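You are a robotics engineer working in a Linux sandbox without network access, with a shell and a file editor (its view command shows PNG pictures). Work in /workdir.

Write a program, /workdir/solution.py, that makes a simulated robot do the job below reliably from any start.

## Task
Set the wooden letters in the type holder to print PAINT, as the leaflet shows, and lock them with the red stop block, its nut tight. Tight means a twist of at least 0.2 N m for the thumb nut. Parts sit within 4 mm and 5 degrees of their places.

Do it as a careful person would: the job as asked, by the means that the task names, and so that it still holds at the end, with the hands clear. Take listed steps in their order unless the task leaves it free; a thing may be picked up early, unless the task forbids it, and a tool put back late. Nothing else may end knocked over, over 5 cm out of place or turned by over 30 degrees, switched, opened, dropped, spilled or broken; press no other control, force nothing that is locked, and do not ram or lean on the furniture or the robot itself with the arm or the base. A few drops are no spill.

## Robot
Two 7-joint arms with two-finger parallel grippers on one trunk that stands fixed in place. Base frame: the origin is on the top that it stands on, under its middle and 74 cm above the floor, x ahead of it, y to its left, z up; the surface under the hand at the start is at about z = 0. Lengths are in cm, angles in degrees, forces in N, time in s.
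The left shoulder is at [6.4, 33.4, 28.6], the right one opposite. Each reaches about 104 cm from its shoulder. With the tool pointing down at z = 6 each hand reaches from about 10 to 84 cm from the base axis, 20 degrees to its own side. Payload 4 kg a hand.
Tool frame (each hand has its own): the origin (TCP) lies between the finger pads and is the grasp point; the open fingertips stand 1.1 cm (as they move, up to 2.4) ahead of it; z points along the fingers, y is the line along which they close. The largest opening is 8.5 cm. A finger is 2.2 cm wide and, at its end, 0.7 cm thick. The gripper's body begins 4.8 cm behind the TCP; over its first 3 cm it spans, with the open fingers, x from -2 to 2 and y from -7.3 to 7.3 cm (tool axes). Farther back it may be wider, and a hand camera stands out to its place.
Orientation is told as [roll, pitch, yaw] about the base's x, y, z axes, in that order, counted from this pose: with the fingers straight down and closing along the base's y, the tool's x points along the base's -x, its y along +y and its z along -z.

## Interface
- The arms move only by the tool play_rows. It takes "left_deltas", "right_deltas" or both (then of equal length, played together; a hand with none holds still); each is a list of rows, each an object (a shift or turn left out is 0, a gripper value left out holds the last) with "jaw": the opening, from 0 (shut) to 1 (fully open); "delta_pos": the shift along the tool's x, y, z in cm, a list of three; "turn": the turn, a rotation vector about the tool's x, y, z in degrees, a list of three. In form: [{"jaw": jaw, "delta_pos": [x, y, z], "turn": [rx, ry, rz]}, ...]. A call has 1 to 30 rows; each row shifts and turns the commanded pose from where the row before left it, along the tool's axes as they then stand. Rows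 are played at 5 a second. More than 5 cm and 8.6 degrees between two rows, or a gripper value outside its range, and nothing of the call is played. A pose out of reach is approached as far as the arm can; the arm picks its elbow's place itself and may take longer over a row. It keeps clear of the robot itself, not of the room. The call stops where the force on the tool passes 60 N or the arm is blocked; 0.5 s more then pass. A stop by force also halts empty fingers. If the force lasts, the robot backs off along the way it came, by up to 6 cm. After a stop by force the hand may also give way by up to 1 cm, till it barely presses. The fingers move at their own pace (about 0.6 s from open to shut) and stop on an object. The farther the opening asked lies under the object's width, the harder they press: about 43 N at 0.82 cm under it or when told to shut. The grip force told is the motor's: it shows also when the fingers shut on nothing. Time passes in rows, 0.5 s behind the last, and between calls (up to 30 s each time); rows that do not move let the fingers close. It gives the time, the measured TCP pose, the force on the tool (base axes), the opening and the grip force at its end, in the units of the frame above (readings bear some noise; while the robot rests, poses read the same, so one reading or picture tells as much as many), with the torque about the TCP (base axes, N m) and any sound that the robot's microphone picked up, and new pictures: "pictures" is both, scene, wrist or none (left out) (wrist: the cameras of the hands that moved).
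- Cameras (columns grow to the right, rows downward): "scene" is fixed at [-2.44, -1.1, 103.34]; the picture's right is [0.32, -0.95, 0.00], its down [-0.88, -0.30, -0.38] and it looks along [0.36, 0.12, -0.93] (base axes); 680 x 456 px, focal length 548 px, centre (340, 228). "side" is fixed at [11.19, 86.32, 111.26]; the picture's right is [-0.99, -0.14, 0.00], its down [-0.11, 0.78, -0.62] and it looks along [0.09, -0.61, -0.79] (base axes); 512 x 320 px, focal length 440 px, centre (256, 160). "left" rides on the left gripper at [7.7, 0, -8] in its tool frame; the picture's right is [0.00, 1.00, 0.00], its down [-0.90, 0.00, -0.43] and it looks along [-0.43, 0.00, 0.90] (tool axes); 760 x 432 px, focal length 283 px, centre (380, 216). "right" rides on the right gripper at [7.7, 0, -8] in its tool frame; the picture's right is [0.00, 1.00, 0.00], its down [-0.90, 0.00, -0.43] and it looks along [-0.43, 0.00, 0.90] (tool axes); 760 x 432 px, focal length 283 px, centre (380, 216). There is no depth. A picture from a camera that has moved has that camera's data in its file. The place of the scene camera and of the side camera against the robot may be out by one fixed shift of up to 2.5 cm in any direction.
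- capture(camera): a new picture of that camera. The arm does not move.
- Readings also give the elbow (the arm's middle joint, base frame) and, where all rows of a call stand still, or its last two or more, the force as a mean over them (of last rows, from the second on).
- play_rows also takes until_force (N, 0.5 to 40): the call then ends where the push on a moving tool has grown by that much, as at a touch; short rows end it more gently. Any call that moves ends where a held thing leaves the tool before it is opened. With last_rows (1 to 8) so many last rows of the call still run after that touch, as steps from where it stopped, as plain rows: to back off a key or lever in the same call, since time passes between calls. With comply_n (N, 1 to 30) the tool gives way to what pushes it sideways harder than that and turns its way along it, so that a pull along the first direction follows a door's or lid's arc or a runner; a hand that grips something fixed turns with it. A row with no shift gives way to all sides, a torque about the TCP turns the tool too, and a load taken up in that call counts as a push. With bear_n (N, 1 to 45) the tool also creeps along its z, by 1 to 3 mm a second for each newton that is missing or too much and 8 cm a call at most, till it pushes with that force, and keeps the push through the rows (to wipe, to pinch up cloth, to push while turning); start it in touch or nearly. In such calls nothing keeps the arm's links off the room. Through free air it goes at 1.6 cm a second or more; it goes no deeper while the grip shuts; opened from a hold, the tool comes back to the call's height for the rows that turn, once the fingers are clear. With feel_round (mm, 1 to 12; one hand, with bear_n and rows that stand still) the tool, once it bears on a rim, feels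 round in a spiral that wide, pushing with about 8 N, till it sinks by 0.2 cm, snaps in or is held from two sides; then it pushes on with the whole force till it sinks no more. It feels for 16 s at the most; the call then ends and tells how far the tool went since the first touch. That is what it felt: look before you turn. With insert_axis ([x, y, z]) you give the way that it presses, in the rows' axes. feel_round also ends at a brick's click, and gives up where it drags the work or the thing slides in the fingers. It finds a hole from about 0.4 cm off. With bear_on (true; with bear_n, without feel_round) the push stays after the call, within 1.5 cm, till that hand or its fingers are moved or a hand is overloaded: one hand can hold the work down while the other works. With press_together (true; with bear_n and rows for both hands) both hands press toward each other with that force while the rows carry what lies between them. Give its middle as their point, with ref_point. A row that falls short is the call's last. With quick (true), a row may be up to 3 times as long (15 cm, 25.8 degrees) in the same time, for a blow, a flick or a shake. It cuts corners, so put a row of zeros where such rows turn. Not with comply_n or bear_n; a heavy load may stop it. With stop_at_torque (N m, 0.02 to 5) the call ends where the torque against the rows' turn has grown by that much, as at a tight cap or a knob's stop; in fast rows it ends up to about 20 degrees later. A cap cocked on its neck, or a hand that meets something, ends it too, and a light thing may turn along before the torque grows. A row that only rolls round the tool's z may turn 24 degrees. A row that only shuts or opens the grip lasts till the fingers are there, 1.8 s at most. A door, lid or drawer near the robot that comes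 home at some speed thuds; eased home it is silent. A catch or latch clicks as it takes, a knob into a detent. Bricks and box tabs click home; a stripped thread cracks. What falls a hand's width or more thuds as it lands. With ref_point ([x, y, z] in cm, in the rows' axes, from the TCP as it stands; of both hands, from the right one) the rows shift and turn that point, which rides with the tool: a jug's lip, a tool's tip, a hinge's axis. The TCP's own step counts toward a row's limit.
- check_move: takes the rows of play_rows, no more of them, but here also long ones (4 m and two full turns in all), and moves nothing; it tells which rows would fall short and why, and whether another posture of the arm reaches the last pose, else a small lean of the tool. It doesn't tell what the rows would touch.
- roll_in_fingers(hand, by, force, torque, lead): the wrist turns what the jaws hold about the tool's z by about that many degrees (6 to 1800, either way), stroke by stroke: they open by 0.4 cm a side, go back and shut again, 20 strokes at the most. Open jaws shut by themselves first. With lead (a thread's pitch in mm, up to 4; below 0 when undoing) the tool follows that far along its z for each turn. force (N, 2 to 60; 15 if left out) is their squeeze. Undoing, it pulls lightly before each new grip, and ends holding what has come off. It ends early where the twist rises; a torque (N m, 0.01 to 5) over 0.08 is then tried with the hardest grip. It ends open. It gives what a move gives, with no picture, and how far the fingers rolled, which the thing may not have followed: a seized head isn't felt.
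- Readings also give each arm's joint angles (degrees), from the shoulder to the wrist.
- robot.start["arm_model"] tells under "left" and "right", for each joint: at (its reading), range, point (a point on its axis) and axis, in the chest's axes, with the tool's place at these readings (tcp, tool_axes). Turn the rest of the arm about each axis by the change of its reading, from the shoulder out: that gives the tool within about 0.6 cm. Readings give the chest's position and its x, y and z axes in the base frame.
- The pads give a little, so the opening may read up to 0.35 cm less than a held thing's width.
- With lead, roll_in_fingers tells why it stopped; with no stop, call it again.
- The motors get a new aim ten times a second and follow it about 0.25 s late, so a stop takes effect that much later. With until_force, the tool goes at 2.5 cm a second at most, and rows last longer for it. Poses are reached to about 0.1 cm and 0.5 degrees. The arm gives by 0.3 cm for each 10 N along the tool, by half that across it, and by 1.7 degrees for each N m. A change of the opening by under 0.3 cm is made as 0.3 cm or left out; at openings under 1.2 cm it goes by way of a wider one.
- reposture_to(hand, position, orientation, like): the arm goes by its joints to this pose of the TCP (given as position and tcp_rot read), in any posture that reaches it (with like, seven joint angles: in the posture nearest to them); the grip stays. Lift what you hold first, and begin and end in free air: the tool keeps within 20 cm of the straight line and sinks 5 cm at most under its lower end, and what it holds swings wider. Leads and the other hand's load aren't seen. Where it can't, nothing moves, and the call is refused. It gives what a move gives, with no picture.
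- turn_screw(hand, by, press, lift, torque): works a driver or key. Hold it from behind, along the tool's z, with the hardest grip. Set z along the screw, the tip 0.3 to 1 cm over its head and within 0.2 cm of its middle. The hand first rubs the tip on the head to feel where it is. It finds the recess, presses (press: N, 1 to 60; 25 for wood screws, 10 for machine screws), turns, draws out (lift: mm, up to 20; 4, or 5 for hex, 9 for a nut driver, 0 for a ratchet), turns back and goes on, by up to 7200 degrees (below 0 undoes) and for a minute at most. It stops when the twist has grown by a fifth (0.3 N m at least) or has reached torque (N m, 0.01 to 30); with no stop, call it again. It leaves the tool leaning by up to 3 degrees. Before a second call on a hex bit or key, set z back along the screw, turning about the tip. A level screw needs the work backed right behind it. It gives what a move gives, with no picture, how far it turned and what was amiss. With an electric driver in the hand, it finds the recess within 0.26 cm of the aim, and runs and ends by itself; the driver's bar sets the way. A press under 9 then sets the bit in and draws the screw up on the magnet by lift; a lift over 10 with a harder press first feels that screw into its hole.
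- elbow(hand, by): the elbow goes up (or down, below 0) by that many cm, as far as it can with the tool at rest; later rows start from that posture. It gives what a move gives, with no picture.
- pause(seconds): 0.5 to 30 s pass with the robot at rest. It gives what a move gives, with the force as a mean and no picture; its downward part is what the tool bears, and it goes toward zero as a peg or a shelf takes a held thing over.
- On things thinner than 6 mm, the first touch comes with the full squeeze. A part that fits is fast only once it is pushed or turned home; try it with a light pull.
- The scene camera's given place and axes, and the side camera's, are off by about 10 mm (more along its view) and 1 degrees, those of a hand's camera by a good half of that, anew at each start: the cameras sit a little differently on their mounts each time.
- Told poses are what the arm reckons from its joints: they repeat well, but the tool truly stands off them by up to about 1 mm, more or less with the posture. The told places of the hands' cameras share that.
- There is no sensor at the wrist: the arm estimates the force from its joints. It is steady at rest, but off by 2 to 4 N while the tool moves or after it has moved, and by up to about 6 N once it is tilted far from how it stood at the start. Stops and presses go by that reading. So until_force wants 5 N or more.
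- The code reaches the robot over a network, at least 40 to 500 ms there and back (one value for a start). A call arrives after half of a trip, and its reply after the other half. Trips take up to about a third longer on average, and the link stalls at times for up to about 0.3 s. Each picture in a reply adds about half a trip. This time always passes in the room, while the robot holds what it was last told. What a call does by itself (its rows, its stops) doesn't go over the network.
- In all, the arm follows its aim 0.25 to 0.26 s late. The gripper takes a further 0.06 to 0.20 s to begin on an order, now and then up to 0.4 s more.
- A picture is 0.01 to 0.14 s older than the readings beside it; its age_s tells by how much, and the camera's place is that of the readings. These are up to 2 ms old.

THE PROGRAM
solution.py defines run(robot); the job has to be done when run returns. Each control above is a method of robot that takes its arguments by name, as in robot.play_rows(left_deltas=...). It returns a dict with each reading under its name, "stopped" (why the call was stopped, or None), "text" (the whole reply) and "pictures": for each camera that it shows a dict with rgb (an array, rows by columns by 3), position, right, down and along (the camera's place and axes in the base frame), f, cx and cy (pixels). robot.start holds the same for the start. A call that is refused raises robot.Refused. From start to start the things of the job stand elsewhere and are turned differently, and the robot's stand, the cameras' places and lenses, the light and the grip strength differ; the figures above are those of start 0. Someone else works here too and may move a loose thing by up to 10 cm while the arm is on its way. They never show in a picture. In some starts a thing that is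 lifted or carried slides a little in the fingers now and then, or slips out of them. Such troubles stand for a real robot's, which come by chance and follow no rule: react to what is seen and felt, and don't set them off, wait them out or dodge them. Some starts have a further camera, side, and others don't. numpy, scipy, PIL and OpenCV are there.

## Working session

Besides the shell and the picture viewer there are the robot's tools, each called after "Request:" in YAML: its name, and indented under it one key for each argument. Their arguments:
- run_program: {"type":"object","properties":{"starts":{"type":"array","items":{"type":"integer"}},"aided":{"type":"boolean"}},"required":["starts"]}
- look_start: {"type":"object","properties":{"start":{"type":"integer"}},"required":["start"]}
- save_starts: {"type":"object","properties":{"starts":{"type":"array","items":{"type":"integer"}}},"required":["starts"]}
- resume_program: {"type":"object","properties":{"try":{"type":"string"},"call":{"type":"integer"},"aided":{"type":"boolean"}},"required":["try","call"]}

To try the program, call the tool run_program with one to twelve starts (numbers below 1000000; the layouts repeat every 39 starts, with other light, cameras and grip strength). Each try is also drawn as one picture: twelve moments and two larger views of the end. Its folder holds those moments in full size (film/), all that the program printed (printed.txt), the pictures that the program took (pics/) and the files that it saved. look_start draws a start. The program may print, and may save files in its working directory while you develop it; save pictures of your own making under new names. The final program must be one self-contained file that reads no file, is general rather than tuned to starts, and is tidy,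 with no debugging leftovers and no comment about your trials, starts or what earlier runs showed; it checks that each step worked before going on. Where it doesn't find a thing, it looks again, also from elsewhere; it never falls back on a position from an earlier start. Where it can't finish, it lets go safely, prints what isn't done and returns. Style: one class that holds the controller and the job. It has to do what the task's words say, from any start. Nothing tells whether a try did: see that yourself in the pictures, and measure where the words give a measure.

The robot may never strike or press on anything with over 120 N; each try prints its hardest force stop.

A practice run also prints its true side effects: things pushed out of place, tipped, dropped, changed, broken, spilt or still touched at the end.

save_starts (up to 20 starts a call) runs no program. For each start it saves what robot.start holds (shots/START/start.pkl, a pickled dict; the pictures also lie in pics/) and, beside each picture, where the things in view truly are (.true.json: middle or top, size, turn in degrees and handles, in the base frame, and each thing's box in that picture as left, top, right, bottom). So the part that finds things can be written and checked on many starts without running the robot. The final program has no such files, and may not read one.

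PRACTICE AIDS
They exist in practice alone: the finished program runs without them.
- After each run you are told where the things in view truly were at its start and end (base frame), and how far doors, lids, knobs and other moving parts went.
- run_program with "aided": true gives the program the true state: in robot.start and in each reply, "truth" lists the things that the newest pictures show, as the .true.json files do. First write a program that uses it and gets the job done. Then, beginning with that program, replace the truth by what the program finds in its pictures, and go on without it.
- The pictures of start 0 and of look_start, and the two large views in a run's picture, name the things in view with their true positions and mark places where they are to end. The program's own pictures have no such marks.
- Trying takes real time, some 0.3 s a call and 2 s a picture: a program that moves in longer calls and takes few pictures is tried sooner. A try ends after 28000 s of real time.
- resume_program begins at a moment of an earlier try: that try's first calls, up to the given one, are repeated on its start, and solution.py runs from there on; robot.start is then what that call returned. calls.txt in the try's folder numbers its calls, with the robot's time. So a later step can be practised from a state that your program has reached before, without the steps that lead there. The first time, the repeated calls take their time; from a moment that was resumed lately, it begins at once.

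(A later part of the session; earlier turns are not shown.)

```bash
cd /workdir && cat src/d_fit.py src/e_arm.py src/f_plan.py
```

```text
    # ---------------------------------------------------------------- measuring by edges

    @staticmethod
    def pixels(view, points):
        """Where points, given in the camera's frame, fall in its picture."""
        return points[..., :2] / np.maximum(points[..., 2:], 0.5) * view.f + view.centre

    @staticmethod
    def sample(image, pixels):
        """The image's values at these pixels, and zero outside it."""
        pixels = np.clip(pixels, -1e4, 1e4).astype(np.float32)
        values = cv2.remap(image, pixels.reshape(len(pixels), -1, 2), None, cv2.INTER_LINEAR)
        return values.reshape(pixels.shape[:-1] + image.shape[2:])

    def eye(self, view):
        return view.carrier @ self.mount[view.camera]

    def hidden(self, points, eye, things):
        """Which points the given things hide from the eye."""
        result = np.zeros(len(points), bool)
        for name, pose in things.items():
            local = apply(inv(pose), points)
            ray = apply(inv(pose), eye) - local + 1e-9
            for low, high in self.shapes[name].boxes:
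                a, b = (low + 0.15 - local) / ray, (high - 0.15 - local) / ray
                enter, leave = np.minimum(a, b).max(axis=1), np.maximum(a, b).min(axis=1)
                result |= np.maximum(enter, 0) < np.minimum(leave, 1)
        return result

    def match_edges(self, name, pose, view, reach, others):
        """Search the picture across the thing's visible edges, up to reach pixels away.

        Gives the edge points in the camera's frame, how their images move with them, the
        offsets of the edges found and how distinct these are (0 to 1).
        """
        edges, eye = self.shapes[name].edges, self.eye(view)
        to_camera = inv(eye) @ pose
        sight = unit(inv(to_camera)[:3, 3] - edges[:, :3])
        facing = (sight * edges[:, 6:9]).sum(axis=1), (sight * edges[:, 9:12]).sum(axis=1)
        least, most = np.sort(facing, axis=0)
        styles, crease, contour = edges[:, 12].astype(int), least > 0.2, least * most < 0
        used = np.choose(styles, [crease | contour & (most > 0.2), crease, contour,
                                  facing[1] > 0.3, contour])
        at = self.pixels(view, apply(to_camera, edges[:, :3]))
        used &= (np.abs(at - view.centre) < view.centre - 3).all(axis=1)
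        if name != "fingers":
            blockers = {**others, name: pose}
            if name == "nut":
                del blockers[name]
                within = cv2.erode(self.draw_in(view, name, pose)[..., 0], np.ones((5, 5)))
                used &= (styles != STYLES.index("brass")) | (self.sample(within, at) == 0)
            used &= self.sample(view.clear, at) > 0.99
            used &= ~self.hidden(apply(pose, edges[:, :3]), eye[:3, 3], blockers)
        if not used.any():
            return np.zeros((0, 3)), np.zeros((0, 3)), np.zeros(0), np.zeros(0)

        edges, at, mix = edges[used], at[used], OUTWARD[styles[used], None]
        points = apply(to_camera, edges[:, :3])
        along = self.pixels(view, points + edges[:, 3:6] @ to_camera[:3, :3].T) - at
        across = unit(along[:, ::-1] * (1, -1))
        outward = self.pixels(view, points + 0.1 * edges[:, 6:9] @ to_camera[:3, :3].T) - at
        across *= np.where((outward * across).sum(axis=1, keepdims=True) < 0, -1, 1)

        steps = np.arange(-reach - 2, reach + 2.01, 0.5)
        line = at[:, None] + steps[:, None] * across[:, None]
        taps = line[:, :, None] + np.linspace(-0.3, 0.3, 5)[:, None] * along[:, None, None]
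        profile = self.sample(view.rgb, np.clip(taps, 0, 2 * view.centre)).mean(axis=2)
        if name == "nut":       # glare bleaches brass
            profile[..., 2] *= np.interp(profile[..., 1], (205, 245), (1, 0.5))
        change = 2 * ndimage.gaussian_filter1d(profile, 1.4, axis=1, order=1, mode="nearest")
        slope = np.where(mix.any(axis=2), (change * mix).sum(axis=2), norm(change, axis=2) / 1.5)
        before, here, after = slope[:, 2:-4], slope[:, 3:-3], slope[:, 4:-2]
        peaks = here * (here >= before) * (here > after) * np.exp(-(steps[3:-3] / reach) ** 2)
        best = np.arange(len(at)), peaks.argmax(axis=1)
        bend = np.minimum(before[best] - 2 * here[best] + after[best], -1e-6)
        offset = steps[3:-3][best[1]] + np.clip(0.25 * (before - after)[best] / bend, -0.5, 0.5)
        distinct = np.clip((here[best] - 1.5) / 8, 0, 1) * (peaks[best] > 0)
        gain = np.c_[across * view.f, -((at - view.centre) * across).sum(axis=1)] / points[:, 2:]
        return points, gain, offset, distinct

    def fit(self, name, pose, views, slack, reach=5.0, others=None, prior=None):
        """Move a pose until the thing's edges lie on those in the pictures.

        slack tells how far it may plausibly be from the prior: three shifts and three turns
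        along the axes of its parent frame. Gives the pose, and the share of the edges that agree
        in the direction where they agree least.
        """
        prior = pose if prior is None else prior
        stiffness = 1 / (np.array(slack, float) + 1e-4) ** 2
        for window in np.r_[reach, np.geomspace(reach, 2, 5), 2]:
            rows, offsets, weights = [], [], []
            for view in views:
                points, gain, offset, distinct = self.match_edges(name, pose, view, window,
                                                                  others or {})
                eye = self.eye(view)
                gain = gain @ eye[:3, :3].T
                lever = apply(eye, points) - pose[:3, 3]
                rows.append(np.c_[gain, np.radians(np.cross(lever, gain))])
                offsets.append(offset)
                weights.append(distinct)
            rows, offsets, weights = (np.concatenate(part) for part in (rows, offsets, weights))
            drift = np.r_[pose[:3, 3] - prior[:3, 3], turn_of(pose @ inv(prior))]
            step = np.zeros(6)
            for scale in (window, window / 2, window / 4, window / 4):
                trust = 0.5 * weights / (1 + ((offsets - rows @ step) / scale) ** 2)
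                step = np.linalg.solve(rows.T @ (rows * trust[:, None]) + np.diag(stiffness),
                                       rows.T @ (trust * offsets) - stiffness * drift)
            pose = nudged(pose, step[:3], step[3:])
        tolerance = 0.6 + 0.035 * norm(rows[:, :3], axis=1)
        agreed = (np.abs(offsets - rows @ step) < tolerance) * np.minimum(1, 3 * weights)
        ways = (unit(rows[:, :2]) @ circle(1, 24).T) ** 2
        return pose, ((agreed @ ways + 0.9) / (ways.sum(axis=0) + 2)).min() * (len(rows) > 10)

    def calibrate(self, hand):
        """Find how the hand's camera sits on its mount, from the open fingers in its pictures."""
        views = [Record(**{**vars(view), "carrier": np.eye(4)}) for view in self.finger_views[hand]]
        pose = np.eye(4)
        if not self.calibrated[hand]:
            edges = self.shapes["fingers"].edges
            shifts = np.array(list(itertools.product(np.arange(-1.8, 1.81, 0.15), repeat=3)))
            inside, outside = (
                self.pixels(views[-1], apply(inv(self.mount[hand]),
                                             edges[:, :3] + side * edges[:, 6:9] + shifts[:, None]))
                for side in (-0.15, 0.15))
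            red = cv2.GaussianBlur(views[-1].rgb[..., 0], (0, 0), 1.5)
            contrast = np.clip(self.sample(red, outside) - self.sample(red, inside), -60, 60)
            contrast *= (np.abs(inside - views[-1].centre) < views[-1].centre).all(axis=2)
            pose = frame(shifts[contrast.sum(axis=1).argmax()])
        pose, quality = self.fit("fingers", pose, views, (1, 1, 1, 1, 1, 1), reach=6)
        if quality > 0.6:
            self.mount[hand] = inv(pose) @ self.mount[hand]
            self.calibrated[hand] = True

    # ---------------------------------------------------------------- the robot's body

    @staticmethod
    def arm_from(model, chest):
        axes = unit(np.array(model["axis"]) @ chest[:3, :3].T)
        limits = np.array(model["range"], float).T
        limits[0, 3] = max(limits[0, 3], 20)        # an arm stretched out is hard to steer
        return Record(at=np.array(model["at"]), limits=limits,
                      axes=axes, cross=np.cross(np.eye(3), axes[:, None]),
                      points=apply(chest, [*model["point"], model["tcp"]]),
                      tool_axes=chest[:3, :3] @ np.array(model["tool_axes"]).T)

    def chain(self, hand, joints):
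        """Tool poses, joint points and joint axes for a batch of joint angles."""
        arm = self.arms[hand]
        turns = np.radians(np.atleast_2d(joints) - arm.at)[..., None, None]
        turns = np.eye(3) + np.sin(turns) * arm.cross + (1 - np.cos(turns)) * arm.cross @ arm.cross
        rotation, point = np.tile(np.eye(3), (len(turns), 1, 1)), arm.points[0]
        points, axes = np.empty((2, len(turns), 7, 3))
        for i in range(7):
            points[:, i], axes[:, i] = point, rotation @ arm.axes[i]
            rotation = rotation @ turns[:, i]
            point = point + rotation @ (arm.points[i + 1] - arm.points[i])
        tools = np.tile(np.eye(4), (len(turns), 1, 1))
        tools[:, :3, :3], tools[:, :3, 3] = rotation @ arm.tool_axes, point
        return tools, points, axes

    def solve(self, hand, poses, joints):
        """Joint angles near the given ones that reach the poses, and which of them do."""
        for _ in range(25):
            tools, points, axes = self.chain(hand, joints)
            miss = np.c_[poses[:, :3, 3] - tools[:, :3, 3],
                         30 * np.radians(turn_of(poses @ inv(tools)))]
            jacobian = np.dstack([np.cross(axes, tools[:, None, :3, 3] - points), 30 * axes])
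            pull = np.linalg.solve(jacobian.swapaxes(1, 2) @ jacobian + 2 * np.eye(6),
                                   miss[..., None])
            step = np.degrees(jacobian @ pull)[..., 0]
            joints = joints + step / np.maximum(1, np.abs(step).max(axis=1, keepdims=True) / 15)
        joints = (joints + 180) % 360 - 180
        return joints, (norm(miss, axis=1) < 0.05) & (self.spare(hand, joints).min(axis=1) > 3)

    def spare(self, hand, joints):
        """How far the joints are from their limits."""
        low, high = self.arms[hand].limits
        return np.minimum(joints - low, high - joints)

    def postures(self, hand, poses, swivel):
        """Rough elbow-up postures for the poses, with the elbow swung aside by swivel."""
        arm = self.arms[hand]
        wrist = poses[:, :3, 3] - 31 * poses[:, :3, 2] - arm.points[0]
        joints = np.tile([0.0, 30, 0, 100, 0, 50, 0], (len(poses), 1))
        joints[:, 0] = np.degrees(np.arctan2(wrist[:, 1], wrist[:, 0])) * arm.axes[0, 2]
        joints[:, 2] = swivel
        tools, _, axes = self.chain(hand, joints)
        rest = inv(tools) @ poses
        twist = np.arctan2(rest[:, 1, 0] - rest[:, 0, 1], rest[:, 0, 0] + rest[:, 1, 1])
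        joints[:, 6] = np.degrees(twist) * (axes[:, 6] * tools[:, :3, 2]).sum(axis=1)
        return joints

    @staticmethod
    def tip(opening):
        """How far the fingertips stand ahead of the TCP at this opening."""
        return np.interp(opening, (0, 2.5, 4.8, 6.4, 8.5), (2.4, 2.36, 2.11, 1.8, 1.1))

    @classmethod
    def hand_balls(cls, opening):
        """The hand with its cameras as balls (x, y, z, radius) in the tool frame."""
        tip, pad = cls.tip(opening), opening / 2
        balls = [(0, 0, -7.2, 2.5), (0, 0, -10.5, 4.2), (0, 0, -14, 4.5), (4.5, 0, -11, 2.2),
                 (8.3, 0, -9.6, 2.6), (4.5, 0, -17, 3.8)]
        for side in (-1, 1):
            half = [(x, pad + 0.35, tip - z, 0.37)
                    for x in (-0.78, -0.26, 0.26, 0.78) for z in np.arange(0.35, 3.8, 0.55)]
            half += [(x, pad + 0.75, tip - z, 0.5) for x in (-0.4, 0.4) for z in (1.3, 2, 2.7, 3.4)]
            for x in (-1, 0, 1):
                half += [(x, pad + 0.9, tip - 4.9, 1.15), (x, pad / 2 + 1, tip - 6.6, 1.3),
                         (0.6 * x, pad + 2.3, tip - 5.3, 1.0),
                         (0.6 * x, 0.7 * pad + 3.5, tip - 6.6, 1.1),
                         (0.6 * x, 0.4 * pad + 4.7, tip - 8, 1.2)]
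            half += [(0, 3.5, -8, 2.3), (0, 5.8, -8.3, 1.6), (4.5, 3, -17, 3.2)]
            balls += [(x, side * y, z, radius) for x, y, z, radius in half]
        return np.array(balls)

    def arm_balls(self, hand, joints):
        """The arm from its foot to the flange as balls, for a batch of joint angles."""
        points = self.chain(hand, joints)[1]
        knots = np.stack([points[:, 0] * (1, 1, 0), *points.swapaxes(0, 1)[[1, 3, 5, 6]]], axis=1)
        balls = []
        for i, (count, joint, link) in enumerate(((7, 5.2, 5), (9, 7, 5), (7, 7, 4.6),
                                                  (4, 6, 4.5))):
            for k in range(count):
                centre = knots[:, i] + (knots[:, i + 1] - knots[:, i]) * k / count
                balls.append(np.c_[centre, np.full(len(centre), link if k else joint)])
        return np.stack(balls, axis=1)

    @staticmethod
    def carried(tools, balls):
        """Balls of the tool frame at each of a batch of tool poses."""
        tools = tools.reshape(-1, 4, 4)
        centres = balls[:, :3] @ tools[:, :3, :3].swapaxes(1, 2) + tools[:, None, :3, 3]
        return np.dstack([centres, np.broadcast_to(balls[:, 3], centres.shape[:2])])

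    def body_balls(self, hand, joints, opening):
        return np.vstack([self.arm_balls(hand, joints)[0],
                          self.carried(self.chain(hand, joints)[0], self.hand_balls(opening))[0]])

    @staticmethod
    def shaded(eye, rays, balls):
        """Which rays from the eye meet one of the balls."""
        to = (balls[:, :3] - eye).astype(np.float32)
        tangent = (to ** 2).sum(axis=1) - balls[:, 3] ** 2
        apart = tangent > 0
        hits = unit(rays).astype(np.float32) @ to[apart].T
        return (hits > np.sqrt(tangent[apart]).astype(np.float32)).any(axis=-1)

    # ---------------------------------------------------------------- planning

    def room(self, hand, joints, opening, margin=0.0):
        """For a batch of postures, the gap to each obstacle as a share of the gap wanted."""
        balls = [self.hand_balls(opening)]
        for name, pose in self.held.items() if margin else ():
            grid = list(itertools.product(*np.linspace(*self.shapes[name].boxes[0], 3).T))
            balls.append(np.c_[apply(pose, grid), np.zeros(len(grid))])
        arm = self.arm_balls(hand, joints)
        balls = np.hstack([arm[:, 12:], self.carried(self.chain(hand, joints)[0],
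                                                     np.vstack(balls))]).astype(np.float32)
        centres, radii = balls[..., :3], balls[..., 3]

        distances = [centres[..., 2] - 0.1]
        for name, pose in self.things.items():
            local = apply(inv(pose), centres)
            distances += [outside(box, local) for box in self.shapes[name].boxes]
        if "leaflet" in self.things:
            local = apply(inv(levelled(self.things["leaflet"])), centres)
            distances += [outside(box, local) for box in FURNITURE]
        other = HANDS[hand == HANDS[0]]
        for fixed in (arm[0, :8], POST, self.body_balls(other, self.rest[other], OPEN)):
            apart = cdist(centres.reshape(-1, 3), fixed[:, :3]) - fixed[:, 3]
            distances.append(apart.min(axis=1).reshape(radii.shape))
        return ((np.array(distances) - radii) / (0.1 + margin + 0.3 * radii)).min(axis=2).T

    def rate(self, hand, poses, opening, approaches=None, approach_opening=None):
        """The cost of bringing the hand to each pose, straight from its approach pose.

        Also gives the postures at the approach poses. What can't be done costs infinity.
        """
        poses = np.array(poses)
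        approaches = poses if approaches is None else np.array(approaches)
        costs, postures = np.full(len(poses), np.inf), np.zeros((len(poses), 7))
        for swivel in (0, -40, 40):
            ends, reached = self.solve(hand, poses, self.postures(hand, poses, swivel))
            starts, approached = self.solve(hand, approaches, ends)
            good = np.flatnonzero(reached & approached & (np.abs(ends - starts).max(axis=1) < 45))
            if not len(good):
                continue
            ends, starts = ends[good], starts[good]
            room = np.min([self.room(hand, ends, opening),
                           self.room(hand, 0.7 * ends + 0.3 * starts, opening),
                           self.room(hand, starts, approach_opening or opening)], axis=0)
            spare = np.minimum(self.spare(hand, ends), self.spare(hand, starts))
            cost = (np.abs(starts - self.joints[hand]).max(axis=1) + 0.5 * abs(swivel)
                    + (200 / spare).sum(axis=1) + (60 / np.maximum(room, 0.1)).sum(axis=1)
                    + 3 * np.maximum(0, 60 - ends[:, 3]))
            better = (room.min(axis=1) > 0.25) & (cost < costs[good])
            costs[good[better]], postures[good[better]] = cost[better], starts[better]
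        failures = sum(alike(poses, pose) for pose in self.tried[hand])
        costs += np.where(failures < 3, 150 * failures, np.inf) + 80 * (hand != self.hand)
        return costs + 100 * ~alike(approaches, self.tool[hand]), postures

    def passable(self, hand, start, end):
        """Whether the arm can turn its joints evenly from one posture to the other."""
        way = np.linspace(start, end, int(np.abs(end - start).max() / 2) + 3)
        if any(np.abs(way - bump)[:, :4].max(axis=1).min() < 12 for bump in self.bumps[hand]):
            return False
        room = self.room(hand, way, self.opening[hand], margin=1.0)
        tightest_end = np.minimum(room[0], room[-1])
        return (room >= np.minimum(1, tightest_end - 0.2 * np.abs(tightest_end))).all()

    def route(self, hand, goal):
        """The shortest series of postures that takes the arm safely to the goal, if any."""
        ends = np.array([self.joints[hand], goal])
        lifts = (6, 15, 28)
        raised = [nudged(tool, (0, 0, lift))
                  for tool in self.chain(hand, ends)[0] for lift in lifts]
        above, reached = self.solve(hand, np.array(raised), ends.repeat(len(lifts), axis=0))
        drawn_in = [(end[0], 0, 0, 105, 0, 75, end[6]) for end in ends]
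        stops = np.array([*ends, *drawn_in, *above[reached]])
        routes = [[0, *via, 1] for count in range(5)
                  for via in itertools.permutations(range(2, len(stops)), count)]
        routes.sort(key=lambda way: (np.abs(np.diff(stops[way], axis=0)).max(axis=1) + 20).sum())
        passable = functools.cache(lambda a, b: self.passable(hand, stops[a], stops[b]))
        return next((list(stops[way]) for way in routes if all(map(passable, way, way[1:]))), None)

    def cheapest(self, plans):
        """The cheapest of the plans to whose posture the arm has a free way, if any."""
        plans = sorted((plan for plan in plans if plan.cost < np.inf), key=lambda plan: plan.cost)
        first = {(plan.hand, *np.round(plan.posture / 10)): plan for plan in reversed(plans)}
        plans = sorted(first.values(), key=lambda plan: plan.cost)
        return next((plan for plan in plans[:12] if self.route(plan.hand, plan.posture)), None)

    # ---------------------------------------------------------------- moving

    def read(self, reply):
        for hand in HANDS:
            tool = frame(reply[f"{hand}_position"])
            angles = Rotation.from_euler("xyz", reply[f"{hand}_tcp_rot"], degrees=True)
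            tool[:3, :3] = angles.as_matrix() * (-1, 1, -1)
            self.tool[hand] = tool
            self.joints[hand] = np.array(reply[f"{hand}_joint angles"], float)
            self.opening[hand] = reply[f"{hand}_gripper_width"]
        return reply

    def play(self, rows, **options):
        return self.read(self.robot.play_rows(**{f"{self.hand}_deltas": rows}, **options))

    def set_jaws(self, opening):
        self.play([{"jaw": float(np.clip(opening / OPEN, 0, 1))}])

    def glide(self, *poses, step=1.5, **options):
        """Move the tool straight through the poses, step cm a row; tells if nothing stopped it."""
        rows = []
        for start, goal in zip((self.tool[self.hand], *poses), poses):
            shift, turn = goal[:3, 3] - start[:3, 3], turn_of(inv(start) @ goal)
            count = int(max(norm(shift) / step, norm(turn) / 5)) + 1
            for share in np.arange(count) / count:
                axes = (start @ frame(turn=share * turn))[:3, :3]
                rows.append({"delta_pos": (shift @ axes / count).tolist(),
                             "turn": (turn / count).tolist()})
        return not any(self.play(rows[first:first + 30], **options)["stopped"]
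                       for first in range(0, len(rows), 30))

    def rise(self, height):
        return self.glide(nudged(self.tool[self.hand], (0, 0, height)))

    def travel(self, hand, goal):
        """Make the hand the working one and bring its arm to the posture."""
        if hand != self.hand:
            self.travel(self.hand, self.rest[self.hand])
            self.hand = hand
        if norm(self.chain(hand, goal)[0][0] - self.tool[hand]) < 0.2:
            return
        stops = self.route(hand, goal)
        if not stops:
            raise RuntimeError(f"there is no free way for the {hand} arm")
        for start, end in zip(stops, stops[1:]):
            self.swing(start, end, int(np.abs(end - start)[:6].max() / 60) + 1)

    def swing(self, start, end, steps):
        """Turn the joints evenly to the end posture, in shorter steps if a step is refused."""
        way = np.linspace(start, end, steps + 1)
        for before, joints, tool in zip(way, way[1:], self.chain(self.hand, way[1:])[0]):
            angles = Rotation.from_matrix(tool[:3, :3] * (-1, 1, -1)).as_euler("xyz", True)
            try:
                reply = self.robot.reposture_to(hand=self.hand, position=tool[:3, 3].tolist(),
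                                                orientation=angles.tolist(), like=joints.tolist())
            except self.robot.Refused:
                if np.abs(joints - before).max() < 20:
                    raise
                self.swing(before, joints, 3)
                continue
            if self.read(reply)["stopped"]:
                if "blocked" in reply["stopped"]:
                    ahead = (end - start) / max(1, np.abs(end - start)[:4].max())
                    self.bumps[self.hand].append(self.joints[self.hand] + 13 * ahead)
                raise RuntimeError(reply["stopped"])

    def choose_rest(self, hand):
        """Give a hand that is near the holder a place to wait, high up and off to its side."""
        holder, shoulder = self.things["holder"][:2, 3], self.arms[hand].points[0]
        if norm(self.tool[hand][:2, 3] - holder) > 50:
            return
        bearings = np.arange(-30, 91, 15)
        poses = [frame((*shoulder[:2], WAITING), (0, 0, np.sign(shoulder[1]) * bearing))
                 @ frame((36, 0, 0), (180, 0, 0)) for bearing in bearings]
        costs, postures = self.rate(hand, poses, OPEN)
        if np.isfinite(costs).any():
            self.rest[hand] = postures[np.argmin(costs + 3 * np.abs(bearings - 30))]
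            self.travel(hand, self.rest[hand])
```

```bash
cd /workdir && cat src/g_see.py
```

```text
    # ---------------------------------------------------------------- seeing

    def picture(self, camera):
        return self.view_of(camera, self.robot.capture(camera=camera)["pictures"][camera])

    def view_of(self, camera, picture):
        """The picture with its geometry, and a mask of where the robot doesn't cover it."""
        told = frame(picture["position"])
        told[:3, :3] = Rotation.from_matrix(
            np.c_[picture["right"], picture["down"], picture["along"]]).as_matrix()
        if camera not in self.told_mount:
            self.told_mount[camera] = inv(self.tool[camera]) @ told
        self.mount.setdefault(camera, self.told_mount[camera])
        view = Record(camera=camera, rgb=np.asarray(picture["rgb"], np.float32), f=picture["f"],
                      centre=np.array([picture["cx"], picture["cy"]]) - 0.5,
                      carrier=told @ inv(self.told_mount[camera]))
        if camera in HANDS:
            self.tool[camera] = view.carrier
            if self.opening[camera] > OPEN - 0.05 and len(self.finger_views[camera]) < 5:
                self.finger_views[camera].append(view)
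                self.calibrate(camera)

        height, width = view.rgb.shape[:2]
        grid = np.dstack(np.meshgrid(np.arange(1.5, width, 4), np.arange(1.5, height, 4)))
        eye = self.eye(view)
        rays = np.insert(grid - view.centre, 2, view.f, axis=2) @ eye[:3, :3].T
        body = [self.body_balls(hand, self.joints[hand], self.opening[hand]) for hand in HANDS]
        covered = self.shaded(eye[:3, 3], rays, np.vstack([POST, *body]))
        clear = cv2.resize((~covered).astype(np.float32), (width, height))
        view.clear = cv2.erode(clear, np.ones((3, 3)))
        return view

    @staticmethod
    def tones(rgb):
        red, green, blue = np.moveaxis(np.log(rgb + 8, dtype=np.float32), -1, 0)
        return red, red - green, green - blue

    def table_colour(self, view):
        """How the camera sees the table top: the commonest yellowish tone in its wide views."""
        samples = self.table_samples.setdefault(view.camera, [])
        if not samples or (len(samples) < 6 and view.carrier[2, 3] > 25):
            samples.append(cv2.blur(view.rgb, (5, 5))[::6, ::6].reshape(-1, 3))
        rgb = np.vstack(samples)
        red, warm, yellow = self.tones(rgb)
        likely = (red > 4.5) & (yellow > 0.2) & (warm > 0) & (warm < 0.82 * yellow)
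        counts = np.histogram2d(warm[likely], yellow[likely], 70, [(0, 0.7)] * 2)[0]
        peak = np.unravel_index(ndimage.gaussian_filter(counts, 1.5).argmax(), counts.shape)
        off = np.hypot(warm - (peak[0] + 0.5) / 100, yellow - (peak[1] + 0.5) / 100)
        return np.percentile(rgb[off < off.min() + 0.04], 60, axis=0)

    def classify(self, view):
        """For each surface colour, how likely it is that each pixel shows it."""
        balance = (TABLE_RGB / self.table_colour(view)).astype(np.float32)
        tones = self.tones(cv2.GaussianBlur(view.rgb, (0, 0), 0.7) * balance)
        odds = {colour: sum(float(weight / np.prod(spread)) * np.exp(
                    -sum(((tone - m) / s) ** 2 for tone, m, s in zip(tones, mean, spread)) / 2)
                    for weight, mean, spread in mixture)
                for colour, mixture in COLOURS.items()}
        total = sum(odds.values()) + 5
        shows = {colour: odds[colour] / total for colour in odds}
        shows["print"] = shows["dark"] + shows["grey"] + shows["block"]
        shows["wood"] = shows["block"] + 0.55 * shows["table"] + 0.35 * shows["board"]
        shows["brass"][view.rgb[..., 1] > 242] = 1      # glare
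        shows["hole"] = np.clip(2 * (ndimage.grey_closing(tones[0], 25) - tones[0]), 0, 1)
        return shows

    def draw(self, name, pose, eye, to_pixels, size):
        """The thing as the eye sees it: each pixel's place in PALETTE, and if it is well lit."""
        labels = np.zeros((*size, 2), np.uint8)
        shape, local = self.shapes[name], (eye - pose[:3, 3]) @ pose[:3, :3]
        corners = np.int32(np.clip(to_pixels(apply(pose, shape.corners)), -4e3, 4e3) * 8)
        facing = ((local - shape.corners[shape.first[:-1]]) * shape.normals).sum(axis=1) > 0
        for i in np.flatnonzero(facing)[::1 if local[2] > shape.middle[2] * 2 else -1]:
            _, normal, colour = shape.faces[i]
            cv2.fillPoly(labels, [corners[shape.first[i]:shape.first[i + 1]]],
                         (PALETTE.index(colour), int(pose[2, :3] @ normal > 0.45 or colour == "white")),
                         cv2.LINE_8, 3)
        return labels

    def draw_in(self, view, name, pose):
        eye = self.eye(view)
        return self.draw(name, pose, eye[:3, 3], lambda at: self.pixels(view, apply(inv(eye), at)),
                         view.clear.shape)

    def lies(self, name, turns):
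        """The ways in which a thing can lie, each with a point of it that catches the eye."""
        if name == "leaflet":
            return [(frame((0, 0, 0.55), (60, 0, 0)), (*np.mean(outline, axis=0), 0))
                    for colour, outline in PRINTS[:4] if colour == "red"]
        shape, poses = self.shapes[name], [frame(turn=turn) for turn in turns]
        for pose in poses:
            pose[2, 3] = -apply(pose, shape.corners)[:, 2].min() + 0.3 * (name != "holder")
        return [(pose, shape.middle) for pose in poses]

    def ground(self, view, colour, height, spacing):
        """Points of a level grid, and how far the picture shows this colour there."""
        eye = self.eye(view)
        points = np.dstack(np.meshgrid(np.arange(-10, 105, spacing), np.arange(-80, 95, spacing),
                                       height))
        at = self.pixels(view, apply(inv(eye), points))
        shows = self.sample(view.shows[colour] * view.unexplained, at)
        return points, shows * (norm(points[..., :2] - eye[:2, 3], axis=2) < 1.6 * eye[2, 3])

    def seeds(self, view, search):
        """Points over the table where the colour of the search gathers, the strongest first."""
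        points, shows = self.ground(view, search.colour, 1.5, 0.25)
        pooled = cv2.GaussianBlur(shows, (0, 0), 4 * search.pool)
        peaks = (pooled > 0.2) & (pooled == ndimage.maximum_filter(pooled, int(14 * search.pool)))
        return points[peaks][np.argsort(-pooled[peaks])][:4 + 2 * len(search.names)]

    def guesses(self, view, search, seed, lies):
        """Match the things, lying in these ways and turned every way, to the colours at a seed."""
        eye, scale = self.eye(view), search.scale
        reach = int(search.reach * scale)
        half = int(scale * (0.6 * self.shapes[search.names[0]].size.max() + 2))
        size = (fft.next_fast_len(2 * (half + reach) + 1, True),) * 2

        def to_pixels(points):
            rays = points - eye[:3, 3]
            level = eye[:2, 3] + rays[:, :2] * (seed[2] - eye[2, 3]) / np.minimum(rays[:, 2:], -1)
            return (level - seed[:2]) * scale + half

        steps = (np.arange(size[0]) - half - reach) / scale
        at = self.pixels(view, apply(inv(eye), seed + np.dstack(np.meshgrid(steps, steps, 0))))
        known = self.sample(view.unexplained, at)
        evidence = fft.rfft2([(2 * self.sample(view.shows[c], at) - 1) * known for c in PALETTE])
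        for name, (lie, mark) in lies:
            height = apply(lie, mark)[2]
            foot = eye[:3, 3] + (seed - eye[:3, 3]) * (eye[2, 3] - height) / (eye[2, 3] - seed[2])
            period = SYMMETRY.get(name, 360) if abs(lie[2, 2]) > 0.99 else 360
            poses = [frame(foot, (0, 0, yaw)) @ nudged(lie, -apply(lie, mark))
                     for yaw in range(0, period, 6 if name in LARGE else 10)]
            labels = np.array([self.draw(name, pose, eye[:3, 3], to_pixels, (2 * half + 1,) * 2)
                               for pose in poses])[..., 0]
            spectra = sum(evidence[i] * fft.rfft2(np.float32(labels == i), size).conj()
                          for i in range(1, len(PALETTE)) if (labels == i).any())
            scores = fft.irfft2(spectra, size)[:, :2 * reach + 1, :2 * reach + 1] / scale ** 2
            tops = scores.max(axis=(1, 2))
            peaks = np.flatnonzero(tops == ndimage.maximum_filter1d(tops, 5, mode="wrap"))
            for best in peaks[np.argsort(-tops[peaks])][:1 if name in LETTERS else 3]:
                row, column = np.unravel_index(scores[best].argmax(), scores[best].shape)
                shift = np.array([column - reach, row - reach, 0]) / scale
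                yield Record(name=name, pose=nudged(poses[best], shift), score=tops[best])

    def judge(self, name, guess, view):
        """Refine a guess, and tell how well the edges, the colours and the pattern bear it out."""
        eye = self.eye(view)
        sight = eye[:3, 3] - guess[:3, 3]
        resolution = view.f / norm(sight)
        lean = 6 if abs(guess[2, 2]) > 0.99 else 12
        slack = (2, 2, 0.1, 0.3, 0.3, 4) if name in LARGE else (1, 1, 0.5, lean, lean, 6)
        if view.camera not in HANDS:
            slack = np.maximum(slack, (0, 0, 2, 1, 1, 0))
        reach = np.clip(resolution * self.shapes[name].size.max() / 14, 3, 12)
        others = {other: self.things[other] for other in self.things.keys() & LARGE}
        lifts = [0]
        if name not in LARGE and self.hidden(guess[None, :3, 3] * (1, 1, 0), eye[:3, 3], others)[0]:
            lifts = [0, 0.7, 1.5, 2.7]      # it may lie on the holder or on what is in it
        pose, edges = max((self.fit(name, nudged(guess, sight * lift / sight[2]), [view], slack,
                                    reach, others) for lift in lifts), key=lambda fit: fit[1])
        if name == "nut" and abs(pose[2, 2]) > 0.95:
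            pose = spun(pose, view.carrier)

        drawing = self.draw_in(view, name, pose)
        inside = (cv2.erode(drawing[..., 0], np.ones((3, 3))) > 0) & (view.clear > 0.5)
        labels, bright = drawing[inside].T
        colours = pattern = 0.0
        if bright.sum() > 20:
            colours = np.choose(labels, [view.shows[colour][inside] for colour in PALETTE]).mean()
            light = labels[bright > 0] < PALETTE.index("dark")
            shade = np.log(view.rgb[inside, 0] + 8)[bright > 0]
            pattern = unit(light - light.mean()) @ unit(shade - shade.mean())
        outline = self.pixels(view, apply(inv(eye) @ pose, self.shapes[name].edges[:, :3]))
        return Record(name=name, pose=pose, inside=inside, resolution=resolution, edges=edges,
                      colours=colours, pattern=pattern, seen=self.sample(view.clear, outline).mean(),
                      score=(edges + colours + pattern - 1.1) * len(labels) ** 0.5)

    def sightings(self, view, search, names):
        """What the picture bears out at the seeds of the search, the surest first."""
        lies = [(name, lie) for name in names for lie in self.lies(name, search.turns)]
        results = []
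        for seed in self.seeds(view, search):
            guesses = sorted(self.guesses(view, search, seed, lies), key=lambda g: -g.score)
            results += [self.judge(guess.name, guess.pose, view)
                        for guess in guesses[:3 + len(search.turns)]
                        if guess.score > max(0.5, 0.6 * guesses[0].score)]
        for r in results: r.toppled = search.turns != UPRIGHT; r.taken = False; view.log.append(r)  #DEV
        return [result for result in sorted(results, key=lambda result: -result.score)
                if min(result.edges, result.colours) > 0.55 and result.pattern > search.pattern
                and result.seen > (0.3 if result.name == "leaflet" else 0.7)]

    def claim(self, view, name, pose):
        """How strongly the thing accounts for each pixel; only the holder may have things on it."""
        labels = self.draw_in(view, name, pose)[..., 0]
        if name == "holder":
            return np.choose(labels, [0, *(view.shows[colour] for colour in PALETTE[1:])])
        return 2.5 * (labels > 0)

    def note(self, sighting, firm):
        """Keep a firm sighting unless a sharper one is at hand, and any other as a hint."""
        name = sighting.name
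        if firm and (name not in self.things or sighting.resolution > min(8, self.sharpness[name])):
            self.things[name], self.sharpness[name] = sighting.pose, sighting.resolution
        self.hints[name] = sighting.pose[:3, 3]

    def spot(self, view, wanted=None):
        """Note the things and the free spots in the picture; the wanted one may have toppled."""
        view.shows = self.classify(view)
        claims = {name: self.claim(view, name, self.tool[self.hand] @ pose)
                  for name, pose in self.held.items()}
        scores = {}
        view.log = []  #DEV
        for search in SEARCHES:
            upright = search.turns == UPRIGHT
            names = [name for name in search.names
                     if name not in [*self.seated, *self.held] and (upright or name == wanted)]
            if not names:
                continue
            claimed = sum(claims[name] for name in claims if name not in names)
            view.unexplained = np.float32(view.clear * np.maximum(0, 1 - claimed))
            for sighting in self.sightings(view, search, names):
                name, score = sighting.name, search.likely * sighting.score
                rivalry = sum(claims[rival][sighting.inside].mean()
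                              for rival in claims.keys() - {name})
                if score > scores.get(name, 0) and sighting.colours > rivalry + 0.15:
                    scores[name], claims[name] = score, self.claim(view, name, sighting.pose)
                    for r in view.log: r.taken = r is sighting if r.name == name else r.taken  #DEV
                    self.note(sighting, name == "leaflet" or (
                        view.camera in HANDS and (upright or sighting.resolution > 8)))
            for name in LARGE.intersection(names, self.things) - claims.keys():
                claims[name] = self.claim(view, name, self.things[name])
        if view.camera in HANDS:
            points, table = self.ground(view, "table", 0, 1)
            free = cv2.erode(cv2.blur(table, (3, 3)), np.ones((7, 7))) > 0.6
            self.bare.update(map(tuple, points[::2, ::2][free[::2, ::2]]))

    def measure_held(self, name, view):
        """Find how the part sits in the fingers, in which it may have slid."""
        view = Record(**{**vars(view), "carrier": np.eye(4)})
        fits = []
        for x, z, pitch in itertools.product((0, -0.4, 0.4), (0, 0.35, 0.7), (0, -9, 9)):
            guess = nudged(self.held[name], (x, 0, z), (0, pitch, 0))
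            pose, quality = self.fit(name, guess, [view], (0.2, 0.03, 0.2, 0.3, 3, 0.5), 3)
            fits.append((quality - 0.3 * norm(pose - self.held[name]), quality, pose))
        _, quality, pose = max(fits, key=lambda fit: fit[0])
        print("  held", name, round(quality, 2), (pose - self.held[name])[:3, 3].round(2), turn_of(pose @ inv(self.held[name])).round(1))  #DEV
        if quality < 0.35:
            raise RuntimeError(f"the {name} has shifted in the fingers")
        self.held[name] = pose

    def track_holder(self, view):
        """Measure the holder afresh; tells whether it still is about where it was."""
        others = {**self.things, **{name: view.carrier @ pose for name, pose in self.held.items()}}
        guess = levelled(self.things["holder"])
        guess[2, 3] = 0
        fits = [self.fit("holder", guess @ frame((0, aside, 0)), [view],
                         (0.3, 0.3, 0.1, 0.3, 0.3, 2), reach, others, prior=guess)
                for aside in (0, -0.25, 0.25) for reach in (4, 8)]
        pose, quality = max(fits, key=lambda fit: fit[1] - 0.8 * norm(fit[0] - guess))
        print("  holder", round(quality, 2), (inv(self.things["holder"]) @ pose)[:3, 3].round(2), turn_of(pose @ inv(self.things["holder"])).round(1))  #DEV
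        if quality > 0.4:
            self.things["holder"] = pose
        else:
            self.lose("holder")
        return quality > 0.4

    def sits(self, name, height=0.0):
        """Look whether the part is in its place, or up to that height above it."""
        view = self.picture(self.hand)
        if not self.track_holder(view):
            return False
        place = self.things["holder"] @ self.places[name] @ frame((0, 0, height / 2))
        fits = [self.fit(name, place, [view], (0.3, 0.3, 0.02 + height, 0.5, 0.5, 2), reach,
                         self.things) for reach in (2, 4 + 5 * height)]
        pose, quality = max(fits, key=lambda fit: fit[1])
        miss = inv(place) @ pose
        print("  sits", name, round(quality, 2), miss[:3, 3].round(2), turn_of(miss).round(1))  #DEV
        if quality > 0.5:
            self.things[name] = pose
        return quality > 0.5 and norm(miss[:3, 3]) < 0.22 + height / 2 and tilt_of(miss) < 3
```

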